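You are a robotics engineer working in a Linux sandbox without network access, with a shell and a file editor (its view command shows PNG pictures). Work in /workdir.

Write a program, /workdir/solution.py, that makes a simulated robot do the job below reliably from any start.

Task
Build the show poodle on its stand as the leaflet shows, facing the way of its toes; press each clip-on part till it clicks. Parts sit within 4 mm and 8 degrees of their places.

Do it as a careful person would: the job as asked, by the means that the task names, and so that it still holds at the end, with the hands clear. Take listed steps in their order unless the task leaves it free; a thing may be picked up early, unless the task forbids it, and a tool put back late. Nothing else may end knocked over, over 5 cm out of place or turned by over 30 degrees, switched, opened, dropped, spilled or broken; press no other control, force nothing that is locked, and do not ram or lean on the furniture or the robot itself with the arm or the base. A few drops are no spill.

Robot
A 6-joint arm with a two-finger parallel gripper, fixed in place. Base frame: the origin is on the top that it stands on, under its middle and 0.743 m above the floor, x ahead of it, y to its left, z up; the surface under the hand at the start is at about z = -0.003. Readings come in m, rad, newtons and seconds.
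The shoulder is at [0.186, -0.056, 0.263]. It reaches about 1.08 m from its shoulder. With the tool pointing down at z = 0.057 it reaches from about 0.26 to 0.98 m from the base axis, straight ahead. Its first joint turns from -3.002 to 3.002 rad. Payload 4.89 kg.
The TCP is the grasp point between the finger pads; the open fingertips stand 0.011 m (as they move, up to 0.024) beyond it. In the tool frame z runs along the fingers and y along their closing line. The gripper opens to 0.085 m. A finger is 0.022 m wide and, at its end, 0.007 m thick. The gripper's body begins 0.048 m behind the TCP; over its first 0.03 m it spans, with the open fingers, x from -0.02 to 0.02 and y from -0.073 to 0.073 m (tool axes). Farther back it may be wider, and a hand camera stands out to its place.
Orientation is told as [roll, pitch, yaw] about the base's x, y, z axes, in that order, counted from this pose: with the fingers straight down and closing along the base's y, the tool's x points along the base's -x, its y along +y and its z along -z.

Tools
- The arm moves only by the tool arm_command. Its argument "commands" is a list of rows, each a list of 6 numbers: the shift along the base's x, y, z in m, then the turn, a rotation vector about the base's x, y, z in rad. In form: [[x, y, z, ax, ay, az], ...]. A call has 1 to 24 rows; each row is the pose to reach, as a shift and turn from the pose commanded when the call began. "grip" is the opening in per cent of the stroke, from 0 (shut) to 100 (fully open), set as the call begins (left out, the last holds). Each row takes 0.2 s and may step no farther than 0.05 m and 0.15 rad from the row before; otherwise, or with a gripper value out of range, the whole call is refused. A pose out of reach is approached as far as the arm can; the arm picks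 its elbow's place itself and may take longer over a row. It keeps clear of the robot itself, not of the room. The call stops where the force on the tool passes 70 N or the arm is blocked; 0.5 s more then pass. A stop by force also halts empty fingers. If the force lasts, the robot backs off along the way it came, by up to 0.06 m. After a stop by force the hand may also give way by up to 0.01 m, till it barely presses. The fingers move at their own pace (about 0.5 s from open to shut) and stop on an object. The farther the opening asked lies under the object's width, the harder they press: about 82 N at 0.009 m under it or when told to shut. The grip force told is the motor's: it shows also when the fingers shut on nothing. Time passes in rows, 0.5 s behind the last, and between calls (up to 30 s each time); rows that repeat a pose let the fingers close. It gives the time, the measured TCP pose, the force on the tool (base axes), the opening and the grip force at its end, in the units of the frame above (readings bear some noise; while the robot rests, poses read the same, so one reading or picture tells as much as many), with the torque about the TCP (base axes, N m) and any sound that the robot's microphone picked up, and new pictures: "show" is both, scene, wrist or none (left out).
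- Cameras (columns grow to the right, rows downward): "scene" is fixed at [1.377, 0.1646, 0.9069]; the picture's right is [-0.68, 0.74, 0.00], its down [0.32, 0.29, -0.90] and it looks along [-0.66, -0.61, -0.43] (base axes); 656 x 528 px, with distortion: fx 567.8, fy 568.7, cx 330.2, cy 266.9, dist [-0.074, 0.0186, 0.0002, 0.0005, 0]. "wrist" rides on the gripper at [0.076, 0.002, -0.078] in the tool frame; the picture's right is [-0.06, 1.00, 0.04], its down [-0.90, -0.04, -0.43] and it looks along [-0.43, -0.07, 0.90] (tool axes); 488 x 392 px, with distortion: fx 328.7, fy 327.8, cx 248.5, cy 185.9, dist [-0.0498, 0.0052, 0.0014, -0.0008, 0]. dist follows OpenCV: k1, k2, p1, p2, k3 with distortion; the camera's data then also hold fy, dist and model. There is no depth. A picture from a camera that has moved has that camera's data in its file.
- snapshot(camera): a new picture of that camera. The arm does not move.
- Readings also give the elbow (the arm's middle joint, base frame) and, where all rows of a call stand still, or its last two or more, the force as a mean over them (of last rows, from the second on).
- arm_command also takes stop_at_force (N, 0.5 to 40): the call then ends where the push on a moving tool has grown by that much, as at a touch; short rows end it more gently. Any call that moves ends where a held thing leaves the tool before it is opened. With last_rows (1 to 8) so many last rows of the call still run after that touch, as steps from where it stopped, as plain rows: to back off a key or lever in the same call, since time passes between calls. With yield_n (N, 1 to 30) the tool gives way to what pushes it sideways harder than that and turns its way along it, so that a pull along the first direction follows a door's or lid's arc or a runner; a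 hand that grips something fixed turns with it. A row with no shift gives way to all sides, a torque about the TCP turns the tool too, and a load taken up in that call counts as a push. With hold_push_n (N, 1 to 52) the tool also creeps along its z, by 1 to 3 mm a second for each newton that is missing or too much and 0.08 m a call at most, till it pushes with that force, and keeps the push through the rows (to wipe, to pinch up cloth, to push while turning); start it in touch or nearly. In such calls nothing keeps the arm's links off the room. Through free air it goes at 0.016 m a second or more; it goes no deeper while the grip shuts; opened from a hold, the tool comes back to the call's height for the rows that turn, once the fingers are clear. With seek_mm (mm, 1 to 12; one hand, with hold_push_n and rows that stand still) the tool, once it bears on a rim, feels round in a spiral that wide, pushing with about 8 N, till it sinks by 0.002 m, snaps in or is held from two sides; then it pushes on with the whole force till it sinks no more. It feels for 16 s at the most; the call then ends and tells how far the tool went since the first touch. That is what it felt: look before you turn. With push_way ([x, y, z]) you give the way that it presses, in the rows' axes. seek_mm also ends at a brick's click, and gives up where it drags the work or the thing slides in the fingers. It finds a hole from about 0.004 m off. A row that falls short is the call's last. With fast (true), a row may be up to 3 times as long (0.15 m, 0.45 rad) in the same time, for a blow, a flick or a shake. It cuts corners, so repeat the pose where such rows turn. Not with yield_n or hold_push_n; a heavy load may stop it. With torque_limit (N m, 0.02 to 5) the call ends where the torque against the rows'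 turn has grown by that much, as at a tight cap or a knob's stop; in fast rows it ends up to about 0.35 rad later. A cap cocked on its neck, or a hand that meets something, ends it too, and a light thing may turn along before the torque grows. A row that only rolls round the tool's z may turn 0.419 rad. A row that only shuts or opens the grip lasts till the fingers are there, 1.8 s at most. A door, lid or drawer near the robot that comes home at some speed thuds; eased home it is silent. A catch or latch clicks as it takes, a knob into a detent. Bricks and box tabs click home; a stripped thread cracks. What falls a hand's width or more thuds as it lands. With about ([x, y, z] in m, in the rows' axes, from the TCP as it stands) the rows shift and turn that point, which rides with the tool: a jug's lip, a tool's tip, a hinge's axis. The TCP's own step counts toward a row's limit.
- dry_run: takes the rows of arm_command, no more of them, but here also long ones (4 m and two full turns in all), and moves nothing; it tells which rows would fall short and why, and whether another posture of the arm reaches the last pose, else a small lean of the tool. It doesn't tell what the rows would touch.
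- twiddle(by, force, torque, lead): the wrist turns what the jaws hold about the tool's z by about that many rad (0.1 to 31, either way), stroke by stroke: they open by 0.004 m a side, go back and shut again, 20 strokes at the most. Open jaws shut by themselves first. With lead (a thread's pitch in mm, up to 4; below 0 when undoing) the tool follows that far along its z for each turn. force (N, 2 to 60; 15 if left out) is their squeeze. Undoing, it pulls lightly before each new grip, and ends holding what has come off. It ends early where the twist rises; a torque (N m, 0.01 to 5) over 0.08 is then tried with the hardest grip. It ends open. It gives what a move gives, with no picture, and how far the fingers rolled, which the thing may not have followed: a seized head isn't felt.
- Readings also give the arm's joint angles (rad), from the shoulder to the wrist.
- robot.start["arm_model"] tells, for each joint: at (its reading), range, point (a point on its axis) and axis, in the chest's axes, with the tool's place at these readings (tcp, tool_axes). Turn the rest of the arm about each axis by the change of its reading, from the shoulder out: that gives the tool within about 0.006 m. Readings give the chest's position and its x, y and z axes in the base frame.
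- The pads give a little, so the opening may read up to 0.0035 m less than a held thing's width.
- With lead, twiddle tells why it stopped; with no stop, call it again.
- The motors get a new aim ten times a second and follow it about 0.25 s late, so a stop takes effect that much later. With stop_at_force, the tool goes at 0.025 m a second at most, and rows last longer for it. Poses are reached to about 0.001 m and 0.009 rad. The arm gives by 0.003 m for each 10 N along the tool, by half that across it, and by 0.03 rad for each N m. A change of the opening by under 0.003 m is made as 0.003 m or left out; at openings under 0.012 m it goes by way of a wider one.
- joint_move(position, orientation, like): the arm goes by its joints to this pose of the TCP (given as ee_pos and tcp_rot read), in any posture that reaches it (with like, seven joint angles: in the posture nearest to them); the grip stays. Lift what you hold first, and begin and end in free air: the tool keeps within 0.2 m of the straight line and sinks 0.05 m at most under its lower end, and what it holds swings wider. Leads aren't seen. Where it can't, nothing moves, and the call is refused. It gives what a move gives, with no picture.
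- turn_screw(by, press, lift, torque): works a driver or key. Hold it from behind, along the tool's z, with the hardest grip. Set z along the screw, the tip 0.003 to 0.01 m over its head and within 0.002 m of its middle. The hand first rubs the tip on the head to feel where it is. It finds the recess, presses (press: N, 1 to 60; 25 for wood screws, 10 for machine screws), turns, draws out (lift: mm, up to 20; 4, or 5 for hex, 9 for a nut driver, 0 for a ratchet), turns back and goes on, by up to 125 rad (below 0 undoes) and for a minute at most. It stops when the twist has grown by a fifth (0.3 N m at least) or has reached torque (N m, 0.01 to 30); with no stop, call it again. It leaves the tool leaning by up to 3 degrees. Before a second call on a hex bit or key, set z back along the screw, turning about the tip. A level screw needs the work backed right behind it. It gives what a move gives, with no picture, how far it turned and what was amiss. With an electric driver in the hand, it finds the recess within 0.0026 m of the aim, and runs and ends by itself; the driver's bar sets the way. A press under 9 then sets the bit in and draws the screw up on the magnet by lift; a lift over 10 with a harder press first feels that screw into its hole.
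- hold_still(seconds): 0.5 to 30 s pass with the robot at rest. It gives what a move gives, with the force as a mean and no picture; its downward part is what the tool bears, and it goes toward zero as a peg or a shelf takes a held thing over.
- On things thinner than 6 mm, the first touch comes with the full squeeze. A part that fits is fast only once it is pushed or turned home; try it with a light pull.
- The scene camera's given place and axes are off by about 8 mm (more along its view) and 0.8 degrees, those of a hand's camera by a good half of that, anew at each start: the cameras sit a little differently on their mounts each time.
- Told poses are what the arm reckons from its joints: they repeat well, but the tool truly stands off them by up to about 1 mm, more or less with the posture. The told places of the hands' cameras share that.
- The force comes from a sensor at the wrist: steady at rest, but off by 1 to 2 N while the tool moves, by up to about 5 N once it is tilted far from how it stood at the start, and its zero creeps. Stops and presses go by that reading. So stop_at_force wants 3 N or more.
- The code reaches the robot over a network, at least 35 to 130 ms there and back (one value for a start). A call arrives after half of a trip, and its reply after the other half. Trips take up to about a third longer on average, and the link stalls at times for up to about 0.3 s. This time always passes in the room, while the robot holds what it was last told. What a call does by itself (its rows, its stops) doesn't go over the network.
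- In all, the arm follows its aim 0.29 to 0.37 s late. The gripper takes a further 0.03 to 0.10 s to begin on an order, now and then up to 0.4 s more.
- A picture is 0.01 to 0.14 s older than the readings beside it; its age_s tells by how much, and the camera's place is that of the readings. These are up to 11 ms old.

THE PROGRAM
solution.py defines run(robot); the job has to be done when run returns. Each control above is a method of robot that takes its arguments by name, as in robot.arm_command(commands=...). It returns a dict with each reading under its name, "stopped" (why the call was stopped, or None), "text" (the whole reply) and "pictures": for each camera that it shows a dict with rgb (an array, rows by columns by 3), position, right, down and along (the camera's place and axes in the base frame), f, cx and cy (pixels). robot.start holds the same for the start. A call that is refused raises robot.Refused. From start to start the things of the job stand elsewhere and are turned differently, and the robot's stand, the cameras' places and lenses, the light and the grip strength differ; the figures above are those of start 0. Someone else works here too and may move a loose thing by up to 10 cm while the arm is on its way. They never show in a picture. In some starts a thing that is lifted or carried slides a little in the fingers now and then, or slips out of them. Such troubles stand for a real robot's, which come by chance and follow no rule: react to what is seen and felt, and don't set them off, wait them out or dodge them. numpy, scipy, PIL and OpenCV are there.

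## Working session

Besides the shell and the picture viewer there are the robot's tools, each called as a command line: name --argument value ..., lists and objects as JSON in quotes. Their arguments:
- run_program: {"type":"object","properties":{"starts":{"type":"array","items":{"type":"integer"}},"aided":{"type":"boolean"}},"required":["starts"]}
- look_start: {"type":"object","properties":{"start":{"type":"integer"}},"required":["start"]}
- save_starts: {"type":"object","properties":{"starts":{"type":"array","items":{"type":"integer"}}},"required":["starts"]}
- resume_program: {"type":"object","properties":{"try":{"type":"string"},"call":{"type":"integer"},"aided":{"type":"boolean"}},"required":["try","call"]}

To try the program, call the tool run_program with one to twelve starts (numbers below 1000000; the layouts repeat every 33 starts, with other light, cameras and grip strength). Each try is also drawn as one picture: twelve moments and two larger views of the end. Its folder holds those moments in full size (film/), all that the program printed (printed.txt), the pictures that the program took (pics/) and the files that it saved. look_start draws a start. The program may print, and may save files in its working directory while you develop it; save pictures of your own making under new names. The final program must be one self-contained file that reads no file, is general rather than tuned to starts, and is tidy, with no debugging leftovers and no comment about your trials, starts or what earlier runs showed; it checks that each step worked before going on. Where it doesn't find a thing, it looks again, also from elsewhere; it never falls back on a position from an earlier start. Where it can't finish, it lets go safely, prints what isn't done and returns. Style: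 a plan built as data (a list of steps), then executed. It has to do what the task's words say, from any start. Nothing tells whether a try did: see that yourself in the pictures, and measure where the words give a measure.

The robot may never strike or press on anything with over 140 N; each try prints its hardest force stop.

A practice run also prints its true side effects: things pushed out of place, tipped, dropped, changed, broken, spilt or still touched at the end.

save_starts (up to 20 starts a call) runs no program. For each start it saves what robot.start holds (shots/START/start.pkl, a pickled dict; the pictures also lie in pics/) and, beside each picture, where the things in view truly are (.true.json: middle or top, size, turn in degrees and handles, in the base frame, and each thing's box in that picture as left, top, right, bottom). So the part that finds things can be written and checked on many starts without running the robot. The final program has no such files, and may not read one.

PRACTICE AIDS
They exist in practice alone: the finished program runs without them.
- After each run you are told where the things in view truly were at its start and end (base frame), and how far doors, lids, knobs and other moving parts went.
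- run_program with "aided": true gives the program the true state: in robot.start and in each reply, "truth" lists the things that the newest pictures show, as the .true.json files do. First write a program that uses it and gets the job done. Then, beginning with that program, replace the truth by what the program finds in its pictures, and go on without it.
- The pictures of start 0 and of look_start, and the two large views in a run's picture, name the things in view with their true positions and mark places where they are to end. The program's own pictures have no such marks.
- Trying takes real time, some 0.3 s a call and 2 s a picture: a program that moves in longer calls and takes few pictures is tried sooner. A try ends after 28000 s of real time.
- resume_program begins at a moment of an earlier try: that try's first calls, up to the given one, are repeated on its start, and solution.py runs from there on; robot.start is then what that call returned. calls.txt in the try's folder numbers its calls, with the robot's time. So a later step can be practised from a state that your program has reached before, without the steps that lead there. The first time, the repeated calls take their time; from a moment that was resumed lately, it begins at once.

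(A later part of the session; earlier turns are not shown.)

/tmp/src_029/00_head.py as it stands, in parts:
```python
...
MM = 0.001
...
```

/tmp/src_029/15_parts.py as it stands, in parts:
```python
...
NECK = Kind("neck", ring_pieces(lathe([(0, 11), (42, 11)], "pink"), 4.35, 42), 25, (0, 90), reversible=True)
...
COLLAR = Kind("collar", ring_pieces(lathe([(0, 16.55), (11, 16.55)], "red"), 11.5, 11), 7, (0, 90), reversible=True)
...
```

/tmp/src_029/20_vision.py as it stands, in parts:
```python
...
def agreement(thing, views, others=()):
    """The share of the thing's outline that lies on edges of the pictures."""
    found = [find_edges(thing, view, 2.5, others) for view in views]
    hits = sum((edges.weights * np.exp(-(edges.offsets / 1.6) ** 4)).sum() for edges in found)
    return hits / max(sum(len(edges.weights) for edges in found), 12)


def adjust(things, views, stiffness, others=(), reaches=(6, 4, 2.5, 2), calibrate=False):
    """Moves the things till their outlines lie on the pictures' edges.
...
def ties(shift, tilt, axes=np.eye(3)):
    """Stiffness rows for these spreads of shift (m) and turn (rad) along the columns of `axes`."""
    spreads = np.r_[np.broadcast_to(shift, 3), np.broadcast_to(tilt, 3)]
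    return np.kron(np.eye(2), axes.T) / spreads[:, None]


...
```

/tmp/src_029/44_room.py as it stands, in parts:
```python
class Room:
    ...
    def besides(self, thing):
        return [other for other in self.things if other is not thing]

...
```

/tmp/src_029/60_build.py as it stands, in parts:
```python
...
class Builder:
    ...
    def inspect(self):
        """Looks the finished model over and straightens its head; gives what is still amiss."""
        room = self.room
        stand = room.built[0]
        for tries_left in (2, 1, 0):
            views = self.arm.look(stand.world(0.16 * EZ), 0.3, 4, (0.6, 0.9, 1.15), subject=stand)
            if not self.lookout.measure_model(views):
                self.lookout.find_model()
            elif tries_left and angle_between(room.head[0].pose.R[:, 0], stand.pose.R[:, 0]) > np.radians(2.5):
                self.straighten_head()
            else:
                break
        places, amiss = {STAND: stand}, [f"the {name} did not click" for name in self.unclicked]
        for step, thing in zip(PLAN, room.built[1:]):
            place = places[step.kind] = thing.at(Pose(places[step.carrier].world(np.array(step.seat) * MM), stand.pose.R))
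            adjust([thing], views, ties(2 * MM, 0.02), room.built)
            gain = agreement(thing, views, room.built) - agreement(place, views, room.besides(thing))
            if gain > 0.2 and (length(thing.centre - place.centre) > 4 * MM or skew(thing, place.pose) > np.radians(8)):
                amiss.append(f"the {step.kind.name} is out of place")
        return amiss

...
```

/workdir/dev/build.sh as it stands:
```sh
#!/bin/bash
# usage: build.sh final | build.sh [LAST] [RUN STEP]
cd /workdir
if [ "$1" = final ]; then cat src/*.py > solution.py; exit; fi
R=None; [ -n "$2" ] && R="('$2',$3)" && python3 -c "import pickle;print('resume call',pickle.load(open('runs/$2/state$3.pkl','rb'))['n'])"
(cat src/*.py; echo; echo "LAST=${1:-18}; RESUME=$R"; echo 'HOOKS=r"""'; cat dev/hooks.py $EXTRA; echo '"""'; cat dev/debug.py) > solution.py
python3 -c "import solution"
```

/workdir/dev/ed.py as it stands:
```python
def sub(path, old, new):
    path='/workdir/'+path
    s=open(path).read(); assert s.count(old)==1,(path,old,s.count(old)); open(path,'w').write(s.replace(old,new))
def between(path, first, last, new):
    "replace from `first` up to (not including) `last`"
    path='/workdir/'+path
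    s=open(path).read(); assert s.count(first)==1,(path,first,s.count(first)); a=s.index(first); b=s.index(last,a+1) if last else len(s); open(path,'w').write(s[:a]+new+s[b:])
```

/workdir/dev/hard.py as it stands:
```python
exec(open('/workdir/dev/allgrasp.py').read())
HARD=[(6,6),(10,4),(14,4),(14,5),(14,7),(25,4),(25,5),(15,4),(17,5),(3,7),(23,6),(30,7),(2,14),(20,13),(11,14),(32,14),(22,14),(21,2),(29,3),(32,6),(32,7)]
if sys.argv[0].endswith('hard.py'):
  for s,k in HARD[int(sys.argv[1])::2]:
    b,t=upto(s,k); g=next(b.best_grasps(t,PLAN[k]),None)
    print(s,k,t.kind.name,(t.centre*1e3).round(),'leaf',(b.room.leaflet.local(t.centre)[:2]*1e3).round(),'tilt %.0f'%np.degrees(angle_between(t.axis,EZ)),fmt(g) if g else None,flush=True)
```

```bash
cd /workdir && cat dev/cramped.py; grep -n -A40 "^STEP 7" runs/029_start14/trace.txt | cut -c1-220 | head -70
```

```text
# usage: cramped.py RUN STEP [RUN STEP..]: best grasps for each measure of that step
__name__='x'; exec(open('/workdir/dev/show.py').read())
for run,k in zip(sys.argv[1::2],sys.argv[2::2]):
    k=int(k); b=getstate(run,k); pics,fits=pickle.load(open(f'/workdir/runs/{run}/log.pkl','rb'))
    n0=pickle.load(open(f'/workdir/runs/{run}/state{k}.pkl','rb'))['n']; p1=f'/workdir/runs/{run}/state{k+1}.pkl'; n1=pickle.load(open(p1,'rb'))['n'] if os.path.exists(p1) else 1e9
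    for f in [f for f in fits if f[1]=='measure' and n0<f[0]<n1]:
        t=undump(f[2]); b.room.loose=[undump(d) for d in f[3]][len(b.room.built):]+[t]; b.arm.reading=[p for p in pics if p['n']<=f[0]][-1]['reading']
        t0=time.time(); G=list(itertools.islice(b.best_grasps(t,PLAN[k]),3))
        print(run,f[0],t.kind.name,(t.centre*1e3).round(),'%.1fs'%(time.time()-t0),[ 'm%.1f w%.0f o%.0f s%d yaw%.2f tilt%.0f'%(g.merit,g.width*1e3,g.opening*1e3,g.stages,rotvec_of(g.swivel.R)[2],np.degrees(angle_between(g.tool.R[:,2],-EZ))) for g in G])
658:STEP 7 foreleg call 540 t 913 cpu 183
659-  #542 t918 21 [-227.2 -433.4   17.5]  -> [ 298.4 -885.8  188.4] F [-1.1, 1.5, -0.8] gap 85.3/0 
660-  #543 t920 5 [   7.7  -19.  -100.4]  -> [ 306.2 -905.3   88.3] F [-1.2, 1.0, -1.3] gap 85.3/0 
661-  #544 pic look
662-  #546 t925 21 [-48.4  14.7  44.2]  -> [ 257.7 -890.2  132.4] F [-0.3, 0.4, -0.8] gap 85.3/0 
663-  #547 t926 1 [0. 0. 0.]  -> [ 257.5 -890.5  132.2] F [-0.1, 0.5, -1.0] gap 85.3/0 
664-  #548 pic look
665- measure foreleg [ 283.2 -908.1    3.2] moved [ 0.8 -0.1 -0.2] tilt 87 err [-0.8 -0.1  0.2] truetilt 87 like 0.97 views 2
666- GRASPS 2
667- GRASPS 4
668- GRASPS 2
669- GRASPS 0
670- GRASPS 2
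671- GRASPS 0
672- GRASPS 0
673-  #550 t939 3 [0. 0. 0.] {'grip': 51.2} -> [ 257.6 -890.5  132.2] F [-0.3, 0.1, -0.9] gap 43.7/0 
674-  #551 t942 13 [  9.2  -6.6 -86.3]  -> [ 266.8 -896.3   46.3] F [0.5, 0.1, 0.8] gap 43.7/0 
675-  #552 pic pick
676- grasp w23.0 o43.5 m-27.3 tilt23 slant92 2
677-  #553 t944 7 [  8.8   0.4 -21.2] {'stop_at_force': 6} -> [ 275.5 -896.5   25. ] F [0.1, 0.0, 0.6] gap 43.7/0 {'the upper arm leant on something, up to 5 N': ''}
678-  #554 t945 2 [0.1 0.6 0.1]  -> [ 276.  -896.    25.4] F [-0.8, 0.5, 0.3] gap 43.7/0 
679-  #555 t946 2 [-0.4  0.1 -0.3]  -> [ 275.8 -895.9   24.6] F [0.2, 0.2, 0.4] gap 43.7/0 
680-  #556 t948 2 [-0.2  0.   0.5]  -> [ 275.8 -896.    24.9] F [-0.1, -0.1, 0.4] gap 43.7/0 
681-  #557 t949 3 [0. 0. 0.] {'grip': 14.1} -> [ 275.8 -896.    24.9] F [0.1, -0.1, -0.4] gap 22.9/65 
682-  gap 22.9/65 True
683-  #558 t951 4 [ 0.  0. 16.]  -> [ 275.4 -895.7   41.5] F [-0.3, -0.1, -0.6] gap 22.9/64 
684-  #559 t952 3 [ 0.  0. 20.]  -> [ 275.5 -895.9   61.4] F [0.1, 0.3, -0.3] gap 22.9/65 
685-  #560 pic check_load
686- load d [-0.9  0.2  0.2] base d [-0.9  0.3 -2. ] rot [-0.  -3.3 -0.1] slant 89.4 agree 0.90 err [-0.2 -0.6 -0.4] truetilt 90
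687- fit
688- set_down
689-  #562 t957 13 [ 92.6 131.5  -0.9]  -> [ 368.  -764.2   60.5] F [0.0, -0.3, -0.4] gap 22.9/65 
690-  #563 pic set_down
691- load d [ 0.1 -0.2 -0.1] base d [ 0.1 -0.3 -0.7] rot [-0.  -0.9  0.1] slant 90.3 agree 0.91 err [-1.  -0.6 -0.6] truetilt 88
692-  #564 t959 7 [  0.1  -0.6 -20.9] {'stop_at_force': 5} -> [ 368.1 -764.6   39.7] F [-0.3, 0.7, -0.4] gap 22.9/64 
693-  #565 t961 7 [ 0.  -0.2 -5.6] {'stop_at_force': 3} -> [ 367.9 -764.7   34.8] F [0.2, 0.5, 2.0] gap 22.9/65 
694- let_go
695-  #566 t963 3 [0. 0. 0.] {'grip': 38.8} -> [ 367.9 -764.8   33.9] F [0.2, 0.4, -0.2] gap 33.3/0 
696-  #567 t965 6 [-0.8 -1.7 48. ]  -> [ 367.5 -766.8   82.3] F [-0.1, 0.6, -0.3] gap 33.3/0 
697-  #569 t966 3 [ -6.3 -31.6  13.6]  -> [ 360.3 -798.1   95.6] F [-0.2, 0.6, -0.4] gap 33.3/0 
698-  #570 t968 3 [0. 0. 0.] {'grip': 100.0} -> [ 360.3 -798.1   95.6] F [0.2, 0.7, -0.2] gap 85.3/0 
```

```bash
cd /workdir && (python3 dev/hard.py 0 > /tmp/h0.txt 2>&1 & python3 dev/hard.py 1 > /tmp/h1.txt 2>&1; wait; cat /tmp/h0.txt /tmp/h1.txt | cut -c1-200)
```

```text
6 6 foreleg [ 451. -696.    5.] leaf [-322.   10.] tilt 89 m-31 w17 o32 s2 yaw0.0 tilt11
14 4 hind leg [ 269. -845.    7.] leaf [-314.   11.] tilt 80 m-33 w35 o41 s2 yaw0.0 tilt25
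14 7 foreleg [ 282. -908.    3.] leaf [-377.   -1.] tilt 85 m-37 w23 o34 s2 yaw0.2 tilt23
25 5 hind leg [ 410. -714.   10.] leaf [-255.   20.] tilt 82 m-7 w35 o51 s1 yaw0.0 tilt30
17 5 hind leg [ 108. -856.    9.] leaf [-355.  -30.] tilt 83 m-6 w32 o48 s1 yaw0.0 tilt26
23 6 foreleg [ 235. -743.   10.] leaf [-260.   92.] tilt 87 m-12 w22 o40 s1 yaw-0.5 tilt38
2 14 ear [ 266. -140.    4.] leaf [270.  99.] tilt 81 m-18 w41 o57 s2 yaw0.0 tilt46
11 14 ear [ 467. -510.   11.] leaf [   2. -279.] tilt 88 m-1 w24 o40 s1 yaw0.0 tilt53
22 14 ear [ 367. -305.    1.] leaf [156. -92.] tilt 87 m-12 w36 o52 s2 yaw0.0 tilt20
29 3 ankle cuff [797. 685.   6.] leaf [-529. -233.] tilt 1 m-1 w34 o50 s1 yaw0.0 tilt39
32 7 foreleg [ 310. -816.   19.] leaf [-281.  -50.] tilt 90 m-1 w23 o39 s1 yaw0.0 tilt38
10 4 hind leg [ 321. -875.    7.] leaf [-408.  -28.] tilt 80 m-10 w34 o45 s1 yaw0.2 tilt11
14 5 hind leg [ 240. -913.    7.] leaf [-381.   42.] tilt 82 m-38 w35 o54 s2 yaw0.5 tilt16
25 4 hind leg [ 417. -851.    9.] leaf [-391.   41.] tilt 81 m-13 w35 o52 s1 yaw0.2 tilt11
15 4 hind leg [ 241. -763.   13.] leaf [-267.   29.] tilt 81 m-12 w31 o47 s2 yaw0.0 tilt30
3 7 foreleg [ 451. -850.   11.] leaf [-389.   -6.] tilt 99 m-8 w22 o38 s1 yaw0.0 tilt27
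30 7 foreleg [ 639. -432.    4.] leaf [-256.   16.] tilt 88 m-15 w19 o42 s2 yaw-0.2 tilt38
20 13 ear [  61. -269.   10.] leaf [265. 116.] tilt 81 None
32 14 ear [ 374. -418.   11.] leaf [122. -70.] tilt 100 m-23 w37 o49 s2 yaw0.0 tilt25
21 2 ankle cuff [ 306. -825.   13.] leaf [-332. -158.] tilt 1 m7 w31 o47 s0 yaw0.0 tilt11
32 6 foreleg [ 150. -859.   10.] leaf [-341.  104.] tilt 88 m-7 w23 o39 s2 yaw0.0 tilt12
```

```bash
cd /workdir && python3 - <<'E'
exec(open('/workdir/dev/ed.py').read())
sub('src/60_build.py','''            adjust([thing], views, ties(2 * MM, 0.02), room.built)
            gain = agreement(thing, views, room.built) - agreement(place, views, room.besides(thing))
''','''            if step.kind not in (NECK, COLLAR):  # these lie hidden under the head
                adjust([thing], views, ties(2 * MM, 0.02), room.built)
            gain = agreement(thing, views, room.built) - agreement(place, views, room.besides(thing))
''')
E
cat src/20_vision.py src/30_mats.py src/32_find.py
```

```text
# ------------------------------------------------------------------------- pictures, outlines

class Camera:
    """What is learnt about a camera: how it truly sits against its told place, and its white."""

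    def __init__(self):
        self.correction = Pose()
        self.white = np.ones(3)


class View:
    """An undistorted picture with its camera's place; `screens` are things that block the sight."""

    def __init__(self, picture, camera):
        self.camera, self.screens = camera, []
        axes = np.array([picture["right"], picture["down"], picture["along"]], float).T
        self.told = Pose(picture["position"], Rotation.from_matrix(axes).as_matrix())
        self.focal = np.array([picture["f"], picture.get("fy", picture["f"])], float)
        self.middle = np.array([picture["cx"], picture["cy"]], float)
        matrix = np.array([[self.focal[0], 0, self.middle[0]], [0, self.focal[1], self.middle[1]], [0, 0, 1]])
        raw = np.ascontiguousarray(picture["rgb"])
        self.size = np.array(raw.shape[1::-1])
        maps = cv2.initUndistortRectifyMap(matrix, np.array(picture.get("dist", np.zeros(5)), float), None, matrix,
                                           raw.shape[1::-1], cv2.CV_32FC1)
        self.rgb = cv2.remap(raw.astype(np.float32), *maps, cv2.INTER_CUBIC, borderMode=cv2.BORDER_REPLICATE).clip(0)
        self.clear = np.ones(raw.shape[:2], np.uint8)
        self.develop()

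    def develop(self):
        """Splits the picture into brightness, warmth and yellow-against-pink."""
        red, green, blue = np.moveaxis(self.rgb / self.camera.white, 2, 0)
        planes = np.dstack([(red + green + blue) / 3, red - (green + blue) / 2, green - 0.3 * red - 0.7 * blue])
        self.planes = cv2.GaussianBlur(planes.astype(np.float32), (0, 0), 0.6)
        self.warmth = self.planes[..., 1] / (self.planes[..., 0] + 10)
        self.warm = np.clip((self.warmth - 0.05) / 0.06, 0, 1)

    @property
    def pose(self):
        return self.told @ self.camera.correction

    def project(self, points):
        local = self.pose.inverse()(points)
        return local[..., :2] / np.maximum(local[..., 2:], 0.005) * self.focal + self.middle

    def rays(self, pixels):
        flat = (np.asarray(pixels, float) - self.middle) / self.focal
        return unit(np.concatenate([flat, np.ones_like(flat[..., :1])], -1) @ self.pose.R.T)

    def on_level(self, pixels, height):
        rays, origin = self.rays(pixels), self.pose.p
        return origin + rays * (height - origin[2]) / np.minimum(rays[..., 2:], -1e-3)

    def uncovered(self, things, margin=0):
        """1 where none of the things covers the picture."""
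        mask = np.ones(self.rgb.shape[:2], np.uint8)
        for thing in things:
            for patch in patches(thing, self):
                cv2.fillConvexPoly(mask, patch.corners.round().astype(np.int32), 0)
        return cv2.erode(mask, None, iterations=margin)

    def add_screen(self, thing):
        self.screens.append(thing)
        self.clear = self.clear & self.uncovered([thing])

    def sees(self, pixels):
        return self.holds(pixels) & (sample(self.clear, pixels) > 0)

    def holds(self, pixels, margin=4):
        return np.all((pixels >= margin) & (pixels < self.size - margin), -1)


def sample(image, pixels):
    """The image's values at these places, which may have any array shape."""
    flat = np.asarray(pixels, np.float32).reshape(-1, 2)
    rows = len(flat) // 1024 + 1
    padded = np.zeros((rows * 1024, 2), np.float32)
    padded[:len(flat)] = flat.clip(-1e4, 1e4)
    values = cv2.remap(image, padded.reshape(rows, 1024, 2), None, cv2.INTER_LINEAR, borderMode=cv2.BORDER_REPLICATE)
    return values.reshape(rows * 1024, -1)[:len(flat)].reshape(np.shape(pixels)[:-1] + image.shape[2:])


class Patch:
    """The convex patch that one piece of a thing covers in a view."""

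    def __init__(self, thing, piece, view):
        self.thing, self.piece = thing, piece
        self.eye = thing.local(view.pose.p)
        pixels = view.project(thing.world(piece.points))
        order = cv2.convexHull(pixels.astype(np.float32), returnPoints=False).ravel()
        self.corners, self.points = pixels[order], piece.points[order]
        self.sides = np.roll(self.corners, -1, 0) - self.corners
        self.normals = unit(self.sides[:, ::-1] * [1, -1])
        self.low, self.high = self.corners.min(0), self.corners.max(0)

    def distance(self, pixels):
        return (pixels @ self.normals.T - (self.normals * self.corners).sum(1)).max(-1)

    def border(self, spacing):
        """Evenly spaced points of the border, in the thing's frame, and their outward normals."""
        ends = np.cumsum(length(self.sides))
        count = int(np.clip(ends[-1] / spacing, 6, 240))
        along = (np.arange(count) + 0.5) * ends[-1] / count
        side = np.searchsorted(ends, along)
        rest = ((ends[side] - along) / np.maximum(length(self.sides)[side], 1e-9))[:, None]
        return rest * self.points[side] + (1 - rest) * np.roll(self.points, -1, 0)[side], self.normals[side]

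    def stands_before(self, points):
        planes = self.piece.planes
        front = planes[planes[:, :3] @ self.eye + planes[:, 3] > 0]
        return (self.thing.local(points) @ front[:, :3].T + front[:, 3]).max(-1, initial=-1) < -0.3 * MM


def patches(thing, view):
    return [Patch(thing, piece, view) for piece in thing.pieces if piece.facing is None]


def outline(thing, view, others=(), spacing=2.5):
    """The thing's edges that this view can show: points in its frame, normals and colours."""
    eye = thing.local(view.pose.p)
    own = patches(thing, view)
    mouths = [Patch(thing, piece, view) for piece in thing.pieces
              if piece.facing is not None and piece.facing @ unit(eye - piece.centre) > 0.4]
    shown = [patch for patch in own + mouths if patch.piece.colour != "steel"]
    borders = [patch.border(spacing) for patch in shown]
    points, normals = (np.vstack(column) for column in zip(*borders))
    source = np.repeat(np.arange(len(shown)), [len(border[0]) for border in borders])
    colours = np.array([patch.piece.colour for patch in shown])[source]
    world = thing.world(points)
    pixels = view.project(world)
    beside = pixels + normals
    keep = view.holds(pixels) & ((world - view.pose.p) @ view.pose.R[:, 2] > 0.03)
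    near = [other for other in others if other is not thing and other.overlaps(thing, view.pose.p)]
    for patch in own + [patch for other in near + view.screens for patch in patches(other, view)]:
        margin = 0.0 if patch.thing is thing else 2.0
        tested = keep & np.all((beside > patch.low - margin) & (beside < patch.high + margin), 1)
        if patch in shown:
            tested &= source != shown.index(patch)
        tested[tested] = patch.distance(beside[tested]) < margin
        if tested.any():
            keep[tested] = (colours[tested] != patch.piece.colour) & ~patch.stands_before(world[tested])
    return points[keep], normals[keep], colours[keep]


Edges = namedtuple("Edges", "points normals pixels weights offsets")


def find_edges(thing, view, reach, others=()):
    """Looks for the picture's edge within `reach` pixels across each point of the outline."""
    points, normals, colours = outline(thing, view, others)
    pixels = view.project(thing.world(points))
    steps = np.arange(-np.ceil(reach) - 2, np.ceil(reach) + 2.1, 0.5)
    across = pixels[:, None] + steps[:, None] * normals[:, None]
    along = normals[:, None, ::-1] * [1, -1]
    profile = sum(sample(view.planes, across + k * along) for k in (-1, 0, 1)) / 3
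    level = ndimage.gaussian_filter1d(profile[..., 0], 4, axis=1, mode="nearest") + 25
    fall = -2 * ndimage.gaussian_filter1d(profile, 1.4, axis=1, order=1, mode="nearest")
    light, warm, yellow = np.moveaxis(fall, 2, 0)
    kind = colours[:, None]
    warm = np.where(kind == "post", -warm, warm)
    coloured = np.sqrt(np.maximum(warm, -0.4 * warm) ** 2 + (0.6 * yellow) ** 2 + (0.14 * light) ** 2)
    strength = np.select([kind == "bore", kind == "plate"], [-0.2 * light - 0.2 * warm, -0.2 * light], coloured).clip(0)
    peak = np.zeros(strength.shape, bool)
    peak[:, 1:-1] = (strength[:, 1:-1] > strength[:, :-2]) & (strength[:, 1:-1] >= strength[:, 2:])
    contrast = strength / level
    merit = peak * (np.abs(steps) <= reach) * contrast / (contrast + 0.06) * np.exp(-0.7 * (steps / reach) ** 2)
    rows, best = np.arange(len(points)), merit.argmax(1).clip(1, len(steps) - 2)
    before, at, after = (strength[rows, best + k] for k in (-1, 0, 1))
    offsets = steps[best] + (0.25 * (before - after) / np.minimum(before - 2 * at + after, -1e-6)).clip(-0.5, 0.5)
    weights = np.clip((contrast[rows, best] - 0.008) / 0.022, 0, 1) * (merit[rows, best] > 0)
    return Edges(points, normals, pixels + offsets[:, None] * normals, weights, offsets)


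def agreement(thing, views, others=()):
    """The share of the thing's outline that lies on edges of the pictures."""
    found = [find_edges(thing, view, 2.5, others) for view in views]
    hits = sum((edges.weights * np.exp(-(edges.offsets / 1.6) ** 4)).sum() for edges in found)
    return hits / max(sum(len(edges.weights) for edges in found), 12)


def adjust(things, views, stiffness, others=(), reaches=(6, 4, 2.5, 2), calibrate=False):
    """Moves the things till their outlines lie on the pictures' edges.

    `stiffness` holds rows that tie each thing's shift and turn to where it was (1 / spread).
    With `calibrate` the things' common size and the camera's mounting are fitted as well.
    """
    camera = views[0].camera
    count = 6 * len(things)
    origins = [(thing.centre, thing.pose.R) for thing in things]
    for reach in reaches:
        found = [(k, view, find_edges(thing, view, reach, [*things, *others]))
                 for k, thing in enumerate(things) for view in views if thing.shows_in(view)]
        for _ in range(3):
            normal, pull = np.zeros((count + 7, count + 7)), np.zeros(count + 7)
            for k, view, edges in found:
                columns = np.r_[6 * k:6 * k + 6, count:count + 7]
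                slopes, errors = edge_errors(things[k], view, edges)
                weights = edges.weights / (1 + (errors / (0.3 * reach)) ** 2)
                normal[np.ix_(columns, columns)] += slopes.T @ (weights[:, None] * slopes)
                pull[columns] -= slopes.T @ (weights * errors)
            for k, (thing, (centre, R)) in enumerate(zip(things, origins)):
                own = slice(6 * k, 6 * k + 6)
                normal[own, own] += stiffness.T @ stiffness
                pull[own] -= stiffness.T @ stiffness @ np.r_[thing.centre - centre, rotvec_of(thing.pose.R @ R.T)]
            shared = np.r_[10, [200] * 3, [100] * 3] ** 2.0
            normal[count:, count:] += np.diag(shared)
            pull[count:] -= shared * np.r_[things[0].scale - 1, camera.correction.p, rotvec_of(camera.correction.R)]
            size = count + 7 if calibrate else count
            step = np.linalg.solve(normal[:size, :size], pull[:size])
            for k, thing in enumerate(things):
                thing.nudge(step[6 * k:6 * k + 3], step[6 * k + 3:6 * k + 6], step[count] if calibrate else 0)
            if calibrate:
                camera.correction = camera.correction @ Pose(step[-6:-3], turn(step[-3:]))


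def edge_errors(thing, view, edges):
    """Pixel errors across the edges, and their slopes by the thing's pose, size and the mounting."""
    pose, world = view.pose, thing.world(edges.points)
    local = pose.inverse()(world)
    scaled = edges.normals * view.focal / local[:, 2:]
    in_camera = np.c_[scaled, -(scaled * local[:, :2]).sum(1) / local[:, 2]]
    slope, arm = in_camera @ pose.R.T, world - thing.centre
    slopes = np.c_[slope, np.cross(arm, slope), (slope * arm).sum(1) / thing.scale, -in_camera, -np.cross(local, in_camera)]
    return slopes, ((view.project(world) - edges.pixels) * edges.normals).sum(1)


def ties(shift, tilt, axes=np.eye(3)):
    """Stiffness rows for these spreads of shift (m) and turn (rad) along the columns of `axes`."""
    spreads = np.r_[np.broadcast_to(shift, 3), np.broadcast_to(tilt, 3)]
    return np.kron(np.eye(2), axes.T) / spreads[:, None]


LEVEL = ties(0.01, (1e-5, 1e-5, 0.3))


# --------------------------------------------------------------------------- finding things

class Chart:
    """A square, level grid of cells round a centre."""

    def __init__(self, centre, radius, cell):
        self.cell = cell
        line = np.arange(-radius, radius, cell)
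        self.xy = np.dstack(np.meshgrid(line + centre[0], line + centre[1]))

    def points(self, height):
        return np.dstack([self.xy, np.broadcast_to(height, self.xy.shape[:2])])

    def disc(self, radius):
        size = 2 * int(round(radius / self.cell)) + 1
        return cv2.getStructuringElement(cv2.MORPH_ELLIPSE, (size, size))

    def mean(self, values, kernel):
        return cv2.filter2D(values.astype(np.float32), -1, kernel / kernel.sum(), borderType=cv2.BORDER_CONSTANT)

    def peaks(self, score, apart, floor, count):
        """The highest local maxima, as (row, column)."""
        top = ndimage.maximum_filter(score, 2 * int(apart / self.cell) + 1)
        cells = np.argwhere((score == top) & (score > floor))
        return sorted(map(tuple, cells), key=lambda cell: -score[cell])[:count]


def spot_mats(views):
    """The rough middles of the two green mats, or None."""
    chart = Chart((0, 0), 1.3, 0.01)
    points = chart.points(0.0)
    score = np.zeros(points.shape[:2], np.float32)
    inner, ring = chart.disc(0.12), chart.disc(0.24) - np.pad(chart.disc(0.19), 5)
    for view in views:
        pixels = view.project(points)
        seen = view.holds(pixels)
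        colour = np.log(sample(cv2.GaussianBlur(view.rgb, (0, 0), 1), pixels) + 8)
        light = colour.mean(2)
        near = seen & (length(chart.xy) < 0.9)
        if near.sum() < 500:
            continue
        colour -= np.median(colour[near & (light >= np.percentile(light[near], 85))], axis=0)
        red, green, blue = np.moveaxis(colour, 2, 0)
        felt = seen & (green - red > 0.11) & (green - blue > -0.04) & (green < -0.15) & (blue > red)
        bench = seen & (colour.mean(2) > -0.4) & ~felt
        merit = (chart.mean(felt, inner) - chart.mean(felt, ring)) * np.minimum(chart.mean(bench, ring) / 0.35, 1)
        score = np.maximum(score, cv2.GaussianBlur(merit, (0, 0), 3))
    score[(length(chart.xy) < 0.25) | (length(chart.xy) > 1.05)] = 0
    pairs = [pair for pair in itertools.combinations(chart.peaks(score, 0.15, 0.2, 5), 2)
             if 0.45 < length(chart.xy[pair[0]] - chart.xy[pair[1]]) < 0.8]
    if not pairs:
        return None
    return sorted((points[cell] for cell in max(pairs, key=lambda pair: score[pair[0]] * score[pair[1]])), key=length)


def seen_values(views, points, image_of):
    """For each view, its image's values at these points; NaN where it does not see them."""
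    pixels = [view.project(points) for view in views]
    return np.array([np.where(view.sees(at), sample(image_of(view), at), np.nan) for view, at in zip(views, pixels)])


def ranked(values, share):
    """The value that this share of the seeing views lie under; 0 where fewer than two see."""
    count = np.isfinite(values).sum(0)
    rank = (share * count).astype(int).clip(0, len(values) - 1)
    return np.where(count >= 2, np.take_along_axis(np.sort(values, 0), rank[None], 0)[0], 0)


def solidity(views, points, doubters):
    """How surely each point lies within something of the parts' warm colours; this share of the views may deny it."""
    return ranked(seen_values(views, points, lambda view: view.warm), doubters).astype(np.float32)


def balance_white(views, middles):
    """Takes the bench round the mats as the camera's white."""
    ring = np.array([middle + reach * heading(angle) for middle in middles for reach in (0.2, 0.23)
                     for angle in np.arange(0, 6.28, 0.05)])
    colours = np.vstack([sample(view.rgb, view.project(ring))[view.sees(view.project(ring))] for view in views]) + 1
    colours = colours[colours.sum(1) > np.percentile(colours.sum(1), 35)]
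    views[0].camera.white = np.median(colours / colours.mean(1, keepdims=True), axis=0)
    for view in views:
        view.develop()


class Mat:
    """A felt mat with a raised rim."""

    FELT, RIM, RIM_WIDTH, PEG = 8.3 * MM, 12.5 * MM, 5 * MM, 12 * MM

    def __init__(self, views, middle, bench):
        chart = Chart(middle, 0.28, 1.5 * MM)
        cold = ranked(seen_values(views, chart.points(bench + self.RIM), lambda view: -view.warmth), 0.5)
        reach = length(chart.xy - middle[:2])
        felt = (cold > max(0.52 * np.percentile(cold[reach < 0.1], 70), 0.03)).astype(np.uint8)
        labels = ndimage.label(cv2.morphologyEx(felt, cv2.MORPH_OPEN, chart.disc(4 * MM)))[0]
        sizes = np.bincount(labels[reach < 0.16]) * chart.cell ** 2
        if sizes[1:].sum() < 0.015:
            raise Trouble("a mat is not where it seemed to be")
        # Parts may cut the felt into patches; the stand's plate is of a less cold colour.
        tones = {label: np.median(cold[labels == label]) for label in np.flatnonzero(sizes >= 0.1 * sizes[1:].max()) if label}
        felt = np.isin(labels, [label for label, tone in tones.items() if tone > 0.72 * max(tones.values())])
        centre, sides, angle = cv2.minAreaRect(chart.xy[felt].astype(np.float32))
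        self.pose = Pose([*centre, bench], turn(EZ * np.radians(angle)))
        self.half = np.array(sides) / 2

    def beyond(self, points):
        """How far the points lie outside the felt."""
        return (np.abs(self.pose.inverse()(points)[..., :2]) - self.half).max(-1)

    @cached_property
    def rim(self):
        points = Chart(self.pose.p, 0.25, 2 * MM).points(self.pose.p[2] + self.RIM)
        points = points[np.abs(self.beyond(points) - self.RIM_WIDTH / 2) <= self.RIM_WIDTH / 2]
        return np.vstack([points, points[::2] - 5 * MM * EZ])

    def pegs(self, views, things):
        """The feet of the small wooden pegs that stand on the felt."""
        chart = Chart(self.pose.p, 0.21, 1.2 * MM)
        points = chart.points(self.pose.p[2] + self.FELT + self.PEG / 2)
        warmth = seen_values(views, points, lambda view: np.where(view.uncovered(things, 2), view.warmth, np.float32("nan")))
        inside = (self.beyond(points) < -7 * MM) & (np.isfinite(warmth).sum(0) >= 2)
        if not inside.any():
            return np.zeros((0, 3))
        warmth = ranked(warmth, 0.22)
        score = np.where(inside, warmth - 0.35 * np.median(warmth[inside]), -1)
        return np.reshape([points[cell] - self.PEG / 2 * EZ for cell in chart.peaks(score, 6 * MM, 0, 60)], (-1, 3))


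def find_leaflet(views, bench):
    """The leaflet on its easel, as a wedge, from the print that matches between pictures."""
    sift, points = cv2.SIFT_create(contrastThreshold=0.02), []
    marks = [sift.detectAndCompute(cv2.normalize(view.planes[..., 0], None, 0, 255, cv2.NORM_MINMAX, cv2.CV_8U), view.clear)
             for view in views]
    for (one, (keys, codes)), (two, (other_keys, other_codes)) in itertools.combinations(zip(views, marks), 2):
        base = two.pose.p - one.pose.p
        if not 0.06 < length(base) < 0.35 or min(len(keys), len(other_keys)) < 10:
            continue
        for best, second in cv2.BFMatcher().knnMatch(codes, other_codes, k=2):
            if best.distance < 0.75 * second.distance:
                rays = np.c_[one.rays(keys[best.queryIdx].pt), -two.rays(other_keys[best.trainIdx].pt)]
                depths = np.linalg.lstsq(rays, base, rcond=None)[0]
                if length(rays @ depths - base) < 4 * MM and 0.1 < depths.min() and depths.max() < 0.8:
                    points.append(one.pose.p + depths[0] * rays[:, 0])
    points = np.array([point for point in points if 0.015 < point[2] - bench < 0.4])
    random, members = np.random.default_rng(0), []
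    for _ in range(600 if len(points) > 30 else 0):
        a, b, c = points[random.choice(len(points), 3, replace=False)]
        normal = unit(np.cross(b - a, c - a))
        close = points[(np.abs((points - a) @ normal) < 4 * MM) & (points[:, 2] > bench + 0.04)]
        if 0.1 < abs(normal[2]) < 0.8 and len(close) > len(members):
            members = close
    if len(members) < 30:
        raise Trouble("the leaflet was not found")
    middle = members.mean(0)
    normal = np.linalg.svd(members - middle, full_matrices=False)[2][2]
    normal *= np.sign(normal[2])
    along = unit(np.cross(EZ, normal))
    up = np.cross(normal, along)
    spread = np.sort((members - middle) @ along)[[2, -3]]
    half = max(215 + max(404 - np.ptp(spread) / MM, 0) / 2, np.ptp(spread) / MM / 2 + 10)
    foot = middle + along * spread.mean() - up * (middle[2] - bench) / up[2]
    top = 310 * np.array([length(up[:2]), up[2]])
    section = np.vstack([np.linspace((-5, 0), top - (5, 0), 12), np.linspace((top[0] + 40, 0), top + (8, 0), 12)])
    wedge = Piece([(x, y, z) for x in np.linspace(-half, half, 16) for y, z in section], "steel")
    return Thing(Kind("leaflet", [wedge]), Pose(foot, np.c_[along, np.cross(EZ, along), EZ]))


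def rest_poses(kind, scale):
    """The kind's ways of lying on the level z = 0, each as a list of things turned about z."""
    ups = [(lean, 90) for lean in kind.leans] + [(lean, side * way) for lean, way in kind.tumbles for side in (1, -1)]
    for lean, way in ups:
        count = 1 if kind.jaws is None and lean % 180 == 0 else 24 if kind.radius < 0.06 else 48
        things = []
        for yaw in np.arange(count) * 360 / count:
            thing = Thing(kind, Pose(R=Rotation.from_euler("zxz", (90 - way, lean, yaw), degrees=True).as_matrix()), scale)
            thing.nudge(-np.r_[thing.centre[:2], thing.world(kind.points)[:, 2].min()])
            things.append(thing)
        yield things


def footprint(thing, chart):
    """A filter that answers to the thing's coloured outline, seen from above."""
    half = int((thing.kind.radius * thing.scale + 0.01) / chart.cell)
    mask = np.zeros((2 * half + 1,) * 2, np.uint8)
    for piece in thing.pieces:
        if piece.colour not in ("steel", "post", "plate"):
            corners = cv2.convexHull(((thing.world(piece.points)[:, :2] / chart.cell + half) * 16).astype(np.int32))
            cv2.fillConvexPoly(mask, corners, int(piece.colour != "bore" or piece.radius < 6 * MM), shift=4)
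    around = cv2.dilate(mask, chart.disc(7 * MM)) - cv2.dilate(mask, chart.disc(2 * MM))
    return (mask / mask.sum() - 0.7 * around / around.sum()).astype(np.float32)


def colour_match(thing, views, others):
    """How well the colours just inside the outline suit the thing (0 to 1)."""
    colours = []
    for view in views:
        points, normals, names = outline(thing, view, others)
        chosen = np.isin(names, ("pink", "yellow", "red"))
        colours.append(sample(view.planes, view.project(thing.world(points[chosen])) - 2 * normals[chosen]))
    light, warm, yellow = np.vstack(colours).T
    if len(light) < 12:
        return 0.0
    warmth, hue = warm / (light + 10), np.median(yellow) / max(np.median(warm), 1)
    ramp = {"pink": (0.45, 0.2), "yellow": (-0.08, 0.16), "red": (0.0, -0.2), "plate": (0.45, 0.2)}[thing.kind.colour]
    suits = np.clip((hue - ramp[0]) / (ramp[1] - ramp[0]), 0, 1)
    return np.mean(warmth > 0.05) * (0.78 + 0.22 * suits)


def likeness(thing, views, others=()):
    views = [view for view in views if thing.shows_in(view)]
    return agreement(thing, views, others) * colour_match(thing, views, others) if views else 0.0


def best_views(views, point, count=4):
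    seeing = [view for view in views if view.sees(view.project(point[None]))[0]]
    return sorted(seeing, key=lambda view: length(view.pose.p - point))[:count]


def candidates(kind, scale, views, chart, floor, others=(), tries=5):
    """Fitted guesses of where things of this kind lie on the chart, as (likeness, thing)."""
    found = []
    for things in rest_poses(kind, scale):
        main = next(piece for piece in kind.pieces if piece.colour != "plate")
        solid = solidity(views, chart.points(floor + things[0].world(main.centre)[2]), 0.5 if kind is STAND else 0.22)
        scores = np.array([cv2.filter2D(solid, -1, footprint(thing, chart), borderType=cv2.BORDER_CONSTANT) for thing in things])
        for cell in chart.peaks(scores.max(0), 0.008, 0.4, tries):
            best = scores[(slice(None), *cell)].argmax()
            for index in {best, (best + len(things) // 2) % len(things)}:
                thing = things[index].at(things[index].pose.shifted(chart.points(floor)[cell]))
                near = best_views(views, thing.centre)
                if len(near) >= 2:
                    reach = max(6 * MM * near[0].focal[0] / length(near[0].pose.p - thing.centre), 4)
                    adjust([thing], near, ties(4 * MM, 0.1), others, (reach, 0.7 * reach, 2.5, 2))
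                    found.append((likeness(thing, near, others), thing))
    return best_first(found)


def dark_spot(thing, view, others):
    """The pixel of a dark hole that the picture shows within the thing's outline, or None."""
    nearer = [other for other in others if length(other.centre - view.pose.p) < length(thing.centre - view.pose.p)]
    inside = (1 - view.uncovered([thing])) & view.uncovered(nearer, 2) & cv2.erode(view.clear, None, iterations=3)
    size = 2 * int(4.5 * MM * view.focal[0] / length(view.pose.p - thing.centre)) + 1
    light = view.planes[..., 0] * inside
    filled = cv2.morphologyEx(light, cv2.MORPH_CLOSE, cv2.getStructuringElement(cv2.MORPH_ELLIPSE, (size, size)))
    depth = (filled - light) / (filled + 10) * cv2.erode(inside, None, iterations=2)
    if depth.max() < 0.3:
        return None
    labels = ndimage.label(depth > depth.max() / 2)[0]
    return np.argwhere(labels == labels.flat[depth.argmax()]).mean(0)[::-1]


def turned_to(thing, axis):
    """The thing, turned about its grip point to have this axis."""
    R = swing(thing.axis, axis) @ thing.pose.R
    return thing.at(Pose(thing.world(thing.kind.grip * EZ) - thing.kind.grip * thing.scale * R[:, 2], R))


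def by_its_bore(thing, views, others):
    """Guesses for a bead, as (likeness, thing), that have its bore where the pictures show it; none if they don't."""
    middle, ways = thing.world(thing.kind.grip * EZ), []
    for view in views:
        pixel = dark_spot(thing, view, others)
        if pixel is not None:
            ray = view.rays(pixel)
            aside = np.cross(ray, np.cross(view.pose.p - middle, ray))
            ways.append(ray * np.sqrt(max(length(middle - thing.pose.p) ** 2 - aside @ aside, 0)) - aside)
    if not ways:
        return []
    guesses = [turned_to(thing, axis) for axis in (sum(ways), thing.axis * np.sign(sum(ways) @ thing.axis))]
    for guess in guesses:
        adjust([guess], views, ties(4 * MM, 0.2), others, (8, 5, 3, 2))
    return [(likeness(guess, views, others), guess) for guess in guesses]


def clash(a, b):
    """Whether two things claim the same room."""
    if length(a.centre - b.centre) > a.kind.radius + b.kind.radius:
        return False
    return max(a.contains(b.cloud, 1 * MM).mean(), b.contains(a.cloud, 1 * MM).mean()) > 0.15
```

```bash
cd /workdir && grep -n "on_level" src/*.py dev/*.py | head; python3 - <<'E'
exec(open('/workdir/dev/ed.py').read())
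sub('src/60_build.py','''            if step.kind not in (NECK, COLLAR):  # these lie hidden under the head
                adjust([thing], views, ties(2 * MM, 0.02), room.built)
''','''            if step.kind in (NECK, COLLAR):  # these lie hidden under the head
                continue
            adjust([thing], views, ties(2 * MM, 0.02), room.built)
''')
E
cat dev/debug.py | head -80; dev/build.sh && wc solution.py && cp -r src /tmp/src_030
```

```text
src/20_vision.py:49:    def on_level(self, pixels, height):
dev/fitshape.py:63:            P=V[k].on_level(np.array([a,c])/2+[168,106],.015)


# ======== development wrapper (not part of the final program) ========
import pickle, time, sys, traceback, os
np.set_printoptions(precision=1, suppress=True, linewidth=200)
cv2.setNumThreads(1)
class Spy:
    def __init__(s, robot, start=None, n=0):
        s.r, s.start, s.Refused, s.n, s.truth, s.pics, s.t = robot, start or robot.start, robot.Refused, n, robot.start.get('truth') or [], [], 0
        s.f = open('trace.txt', 'w')
    def log(s, *a): print(*a, file=s.f, flush=True)
    def __getattr__(s, name):
        def call(**k):
            if s.n > 2100: raise KeyboardInterrupt('too many calls')
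            r = getattr(s.r, name)(**k); s.n += 1
            if r.get('truth'): s.truth = r['truth']
            if name == 'snapshot':
                a = getattr(B[0], 'arm', None) if B else None
                s.pics.append(dict(n=s.n, cam=k['camera'], pic=r['pictures'][k['camera']], truth=r.get('truth'), reading={x: y for x, y in (a.reading if a else s.start).items() if x != 'pictures'}, who=[f.name for f in traceback.extract_stack()[-7:-1]]))
                s.log(f'  #{s.n} pic', s.pics[-1]['who'][-2])
            elif name == 'dry_run':
                if 'would fall short' in r: s.log(f'  #{s.n} dry', r['text'][:130])
            else:
                s.t = r['t']
                extra = {x: y for x, y in r.items() if x not in ('text', 't', 'ee_pos', 'tcp_rot', 'contact_force', 'torque', 'finger_gap', 'grasp_force', 'joint angles', 'elbow', 'chest position', 'chest axes', 'truth', 'pictures') and not x.startswith(('joints allow', 'stopped in', 'mean force')) and y is not None}
                if 'changed by as much' in str(extra.get('stopped')): extra['stopped'] = extra['stopped'][11:17] + 'force'
                s.log(f'  #{s.n} t{r["t"]:.0f}', len(k.get('commands', [])), np.array(k['commands'][-1][:3]) * 1e3 if 'commands' in k else name, {x: round(y, 1) if isinstance(y, float) else y for x, y in k.items() if x != 'commands'} or '', '->', np.array(r['ee_pos']) * 1e3, 'F', r['contact_force'], 'gap %.1f/%.0f' % (r['finger_gap'] * 1e3, r['grasp_force']), extra or '')
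            return r
        return call
B = []; FITS = []
def dump(t): return (t.kind.name, t.pose.p, t.pose.R, t.scale)
def terr(t):
    c = [u for u in B[0].arm.robot.truth if t.kind.name.replace('pompom', 'pompon').replace('tail', 'poodle tail') in u['name']]
    if not c: return ''
    u = min(c, key=lambda u: length(t.centre - u['centre']))
    return f'err {(t.centre - u["centre"]) * 1e3} truetilt {u["tilt"]}'
def tilt(t): return np.degrees(angle_between(t.axis, EZ))
def note(tag, t):
    a = B[0].arm; FITS.append((a.robot.n, tag, dump(t), [dump(o) for o in a.room.things if o is not t], a.camera.correction.p, a.camera.correction.R))
def wrap(cls, name, before=None, after=None):
    if not hasattr(cls, name): return
    f = getattr(cls, name)
    def g(self, *a, **k):
        c = before(self, *a, **k) if before else None
        r = f(self, *a, **k)
        if after: after(self, c, r, *a, **k)
        return r
    setattr(cls, name, g)
def L(*a): B[0].arm.robot.log(*a)
exec(HOOKS)
def save_state(b, k):
    r = b.room
    pickle.dump(dict(n=b.arm.robot.n, start={x: y for x, y in b.arm.robot.start.items()}, bench=r.bench, scale=r.scale, pegs=r.pegs, mats=[(m.pose.p, m.pose.R, m.half) for m in r.mats], leaf=(r.leaflet.kind.points, r.leaflet.pose.p, r.leaflet.pose.R),
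                     built=[dump(t) for t in r.built], loose=[dump(t) for t in r.loose], cam=(b.arm.camera.correction.p, b.arm.camera.correction.R, b.arm.camera.white), mount=(b.arm.mount.p, b.arm.mount.R), reading={x: y for x, y in b.arm.reading.items() if x != 'pictures'}), open(f'state{k}.pkl', 'wb'))
KINDS = {k.name: k for k in list(globals().values()) if isinstance(k, Kind)}
def undump(d): return Thing(KINDS[d[0]], Pose(d[1], turn(rotvec_of(d[2]))), d[3])
def load_state(b, s):
    r = b.room; r.bench, r.scale, r.pegs = s['bench'], s['scale'], s['pegs'] if RESUME[0] > '013' else s['pegs'][:80:8] - [.002, 0, .006]
    for p, R, h in s['mats']:
        m = Mat.__new__(Mat); m.pose, m.half = Pose(p, R), h; r.mats.append(m)
    r.leaflet = Thing(Kind('leaflet', [Piece(s['leaf'][0] / MM, 'steel')]), Pose(*s['leaf'][1:]))
    r.built, r.loose = [undump(d) for d in s['built']], [undump(d) for d in s['loose']]
    b.arm.camera.correction, b.arm.camera.white = Pose(*s['cam'][:2]), s['cam'][2]
real_run = run
def run(robot):
    s = pickle.load(open(f'/workdir/runs/{RESUME[0]}/state{RESUME[1]}.pkl', 'rb')) if RESUME else None
    spy = Spy(robot, {**s['start'], **{x: y for x, y in s['reading'].items()}} if s else None, s['n'] if s else 0)
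    wrap(Builder, '__init__', lambda self, r: B.append(self))
    first = RESUME[1] if RESUME else 0
    all_steps = list(PLAN)
    _sv = Lookout.survey
    Lookout.survey = (lambda self, w: load_state(B[0], s)) if s else (lambda self, w: _sv(self, [x.kind for x in all_steps]))
    def pre(self, step):
        k = all_steps.index(step); save_state(self, k); L(f'STEP {k} {step.kind.name} call {spy.n} t {spy.t:.0f} cpu {time.process_time():.0f}')
    wrap(Builder, 'carry_out', pre)
    _co = Builder.carry_out
    Builder.carry_out = lambda self, step: _co(self, step) if first <= PLAN.index(step) < LAST else None
    if s: Builder.make_room = lambda self, steps: None
    if LAST < 18: Builder.inspect = lambda self: ['cut short']
    wrap(Builder, 'inspect', lambda self: (save_state(self, 18), L(f'STEP 18 inspect call {spy.n}')), lambda self, c, r: [L('   f', t.kind.name, self.room.built[0].local(t.pose.p) * 1e3, 'tilt %.1f' % tilt(t), terr(t)) for t in self.room.built])
  2216  13703 114687 solution.py
```

run_program --starts '[35,36,37,39,40,53,57,58,59,60,63,65]' --aided true

```text
start 35: the simulator could not run this start; take another

start 36: the simulator could not run this start; take another

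start 37: the simulator could not run this start; take another

start 39: the simulator could not run this start; take another

start 40: the simulator could not run this start; take another

start 53: the simulator could not run this start; take another

start 57: the simulator could not run this start; take another

start 58: the simulator could not run this start; take another

start 59: the simulator could not run this start; take another

start 60: the simulator could not run this start; take another

start 63: the simulator could not run this start; take another

start 65: the simulator could not run this start; take another
```

```bash
cd /workdir && ls -d runs/03* 2>/dev/null; ls runs/030* 2>/dev/null | head -30; df -h /workdir /tmp | cat; du -sh runs; free -m; ps aux --sort=-%mem | head -8 | cut -c1-200
```

```text
Filesystem      Size  Used Avail Use% Mounted on
/dev/vda        252G  9.7G   72G  12% /
/dev/vda        252G  9.7G   72G  12% /
8.3G	runs
               total        used        free      shared  buff/cache   available
Mem:            3984         366        3621          13         241        3618
Swap:              0           0           0
USER       PID %CPU %MEM    VSZ   RSS TTY      STAT START   TIME COMMAND
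root         1  0.3  0.3  67684 15000 ?        S<Ll 09:19   2:48 /process_api --firecracker-init --addr 0.0.0.0:2024 --max-ws-buffer-size 32768 --block-local-connections --log-vsock-port 5002 --contro
agent     9375  0.0  0.1   7112  4208 ?        R    21:59   0:00 ps aux --sort=-%mem
agent      449  0.0  0.0   6400  3892 ?        Ss   09:19   0:00 bash /dev/fd/3
agent     9364  0.0  0.0   6400  3628 ?        S    21:59   0:00 bash /dev/fd/3
agent     9377  0.0  0.0   7696  3364 ?        S    21:59   0:00 cut -c1-200
agent     9376  0.0  0.0   7696  3232 ?        S    21:59   0:00 head -8
```

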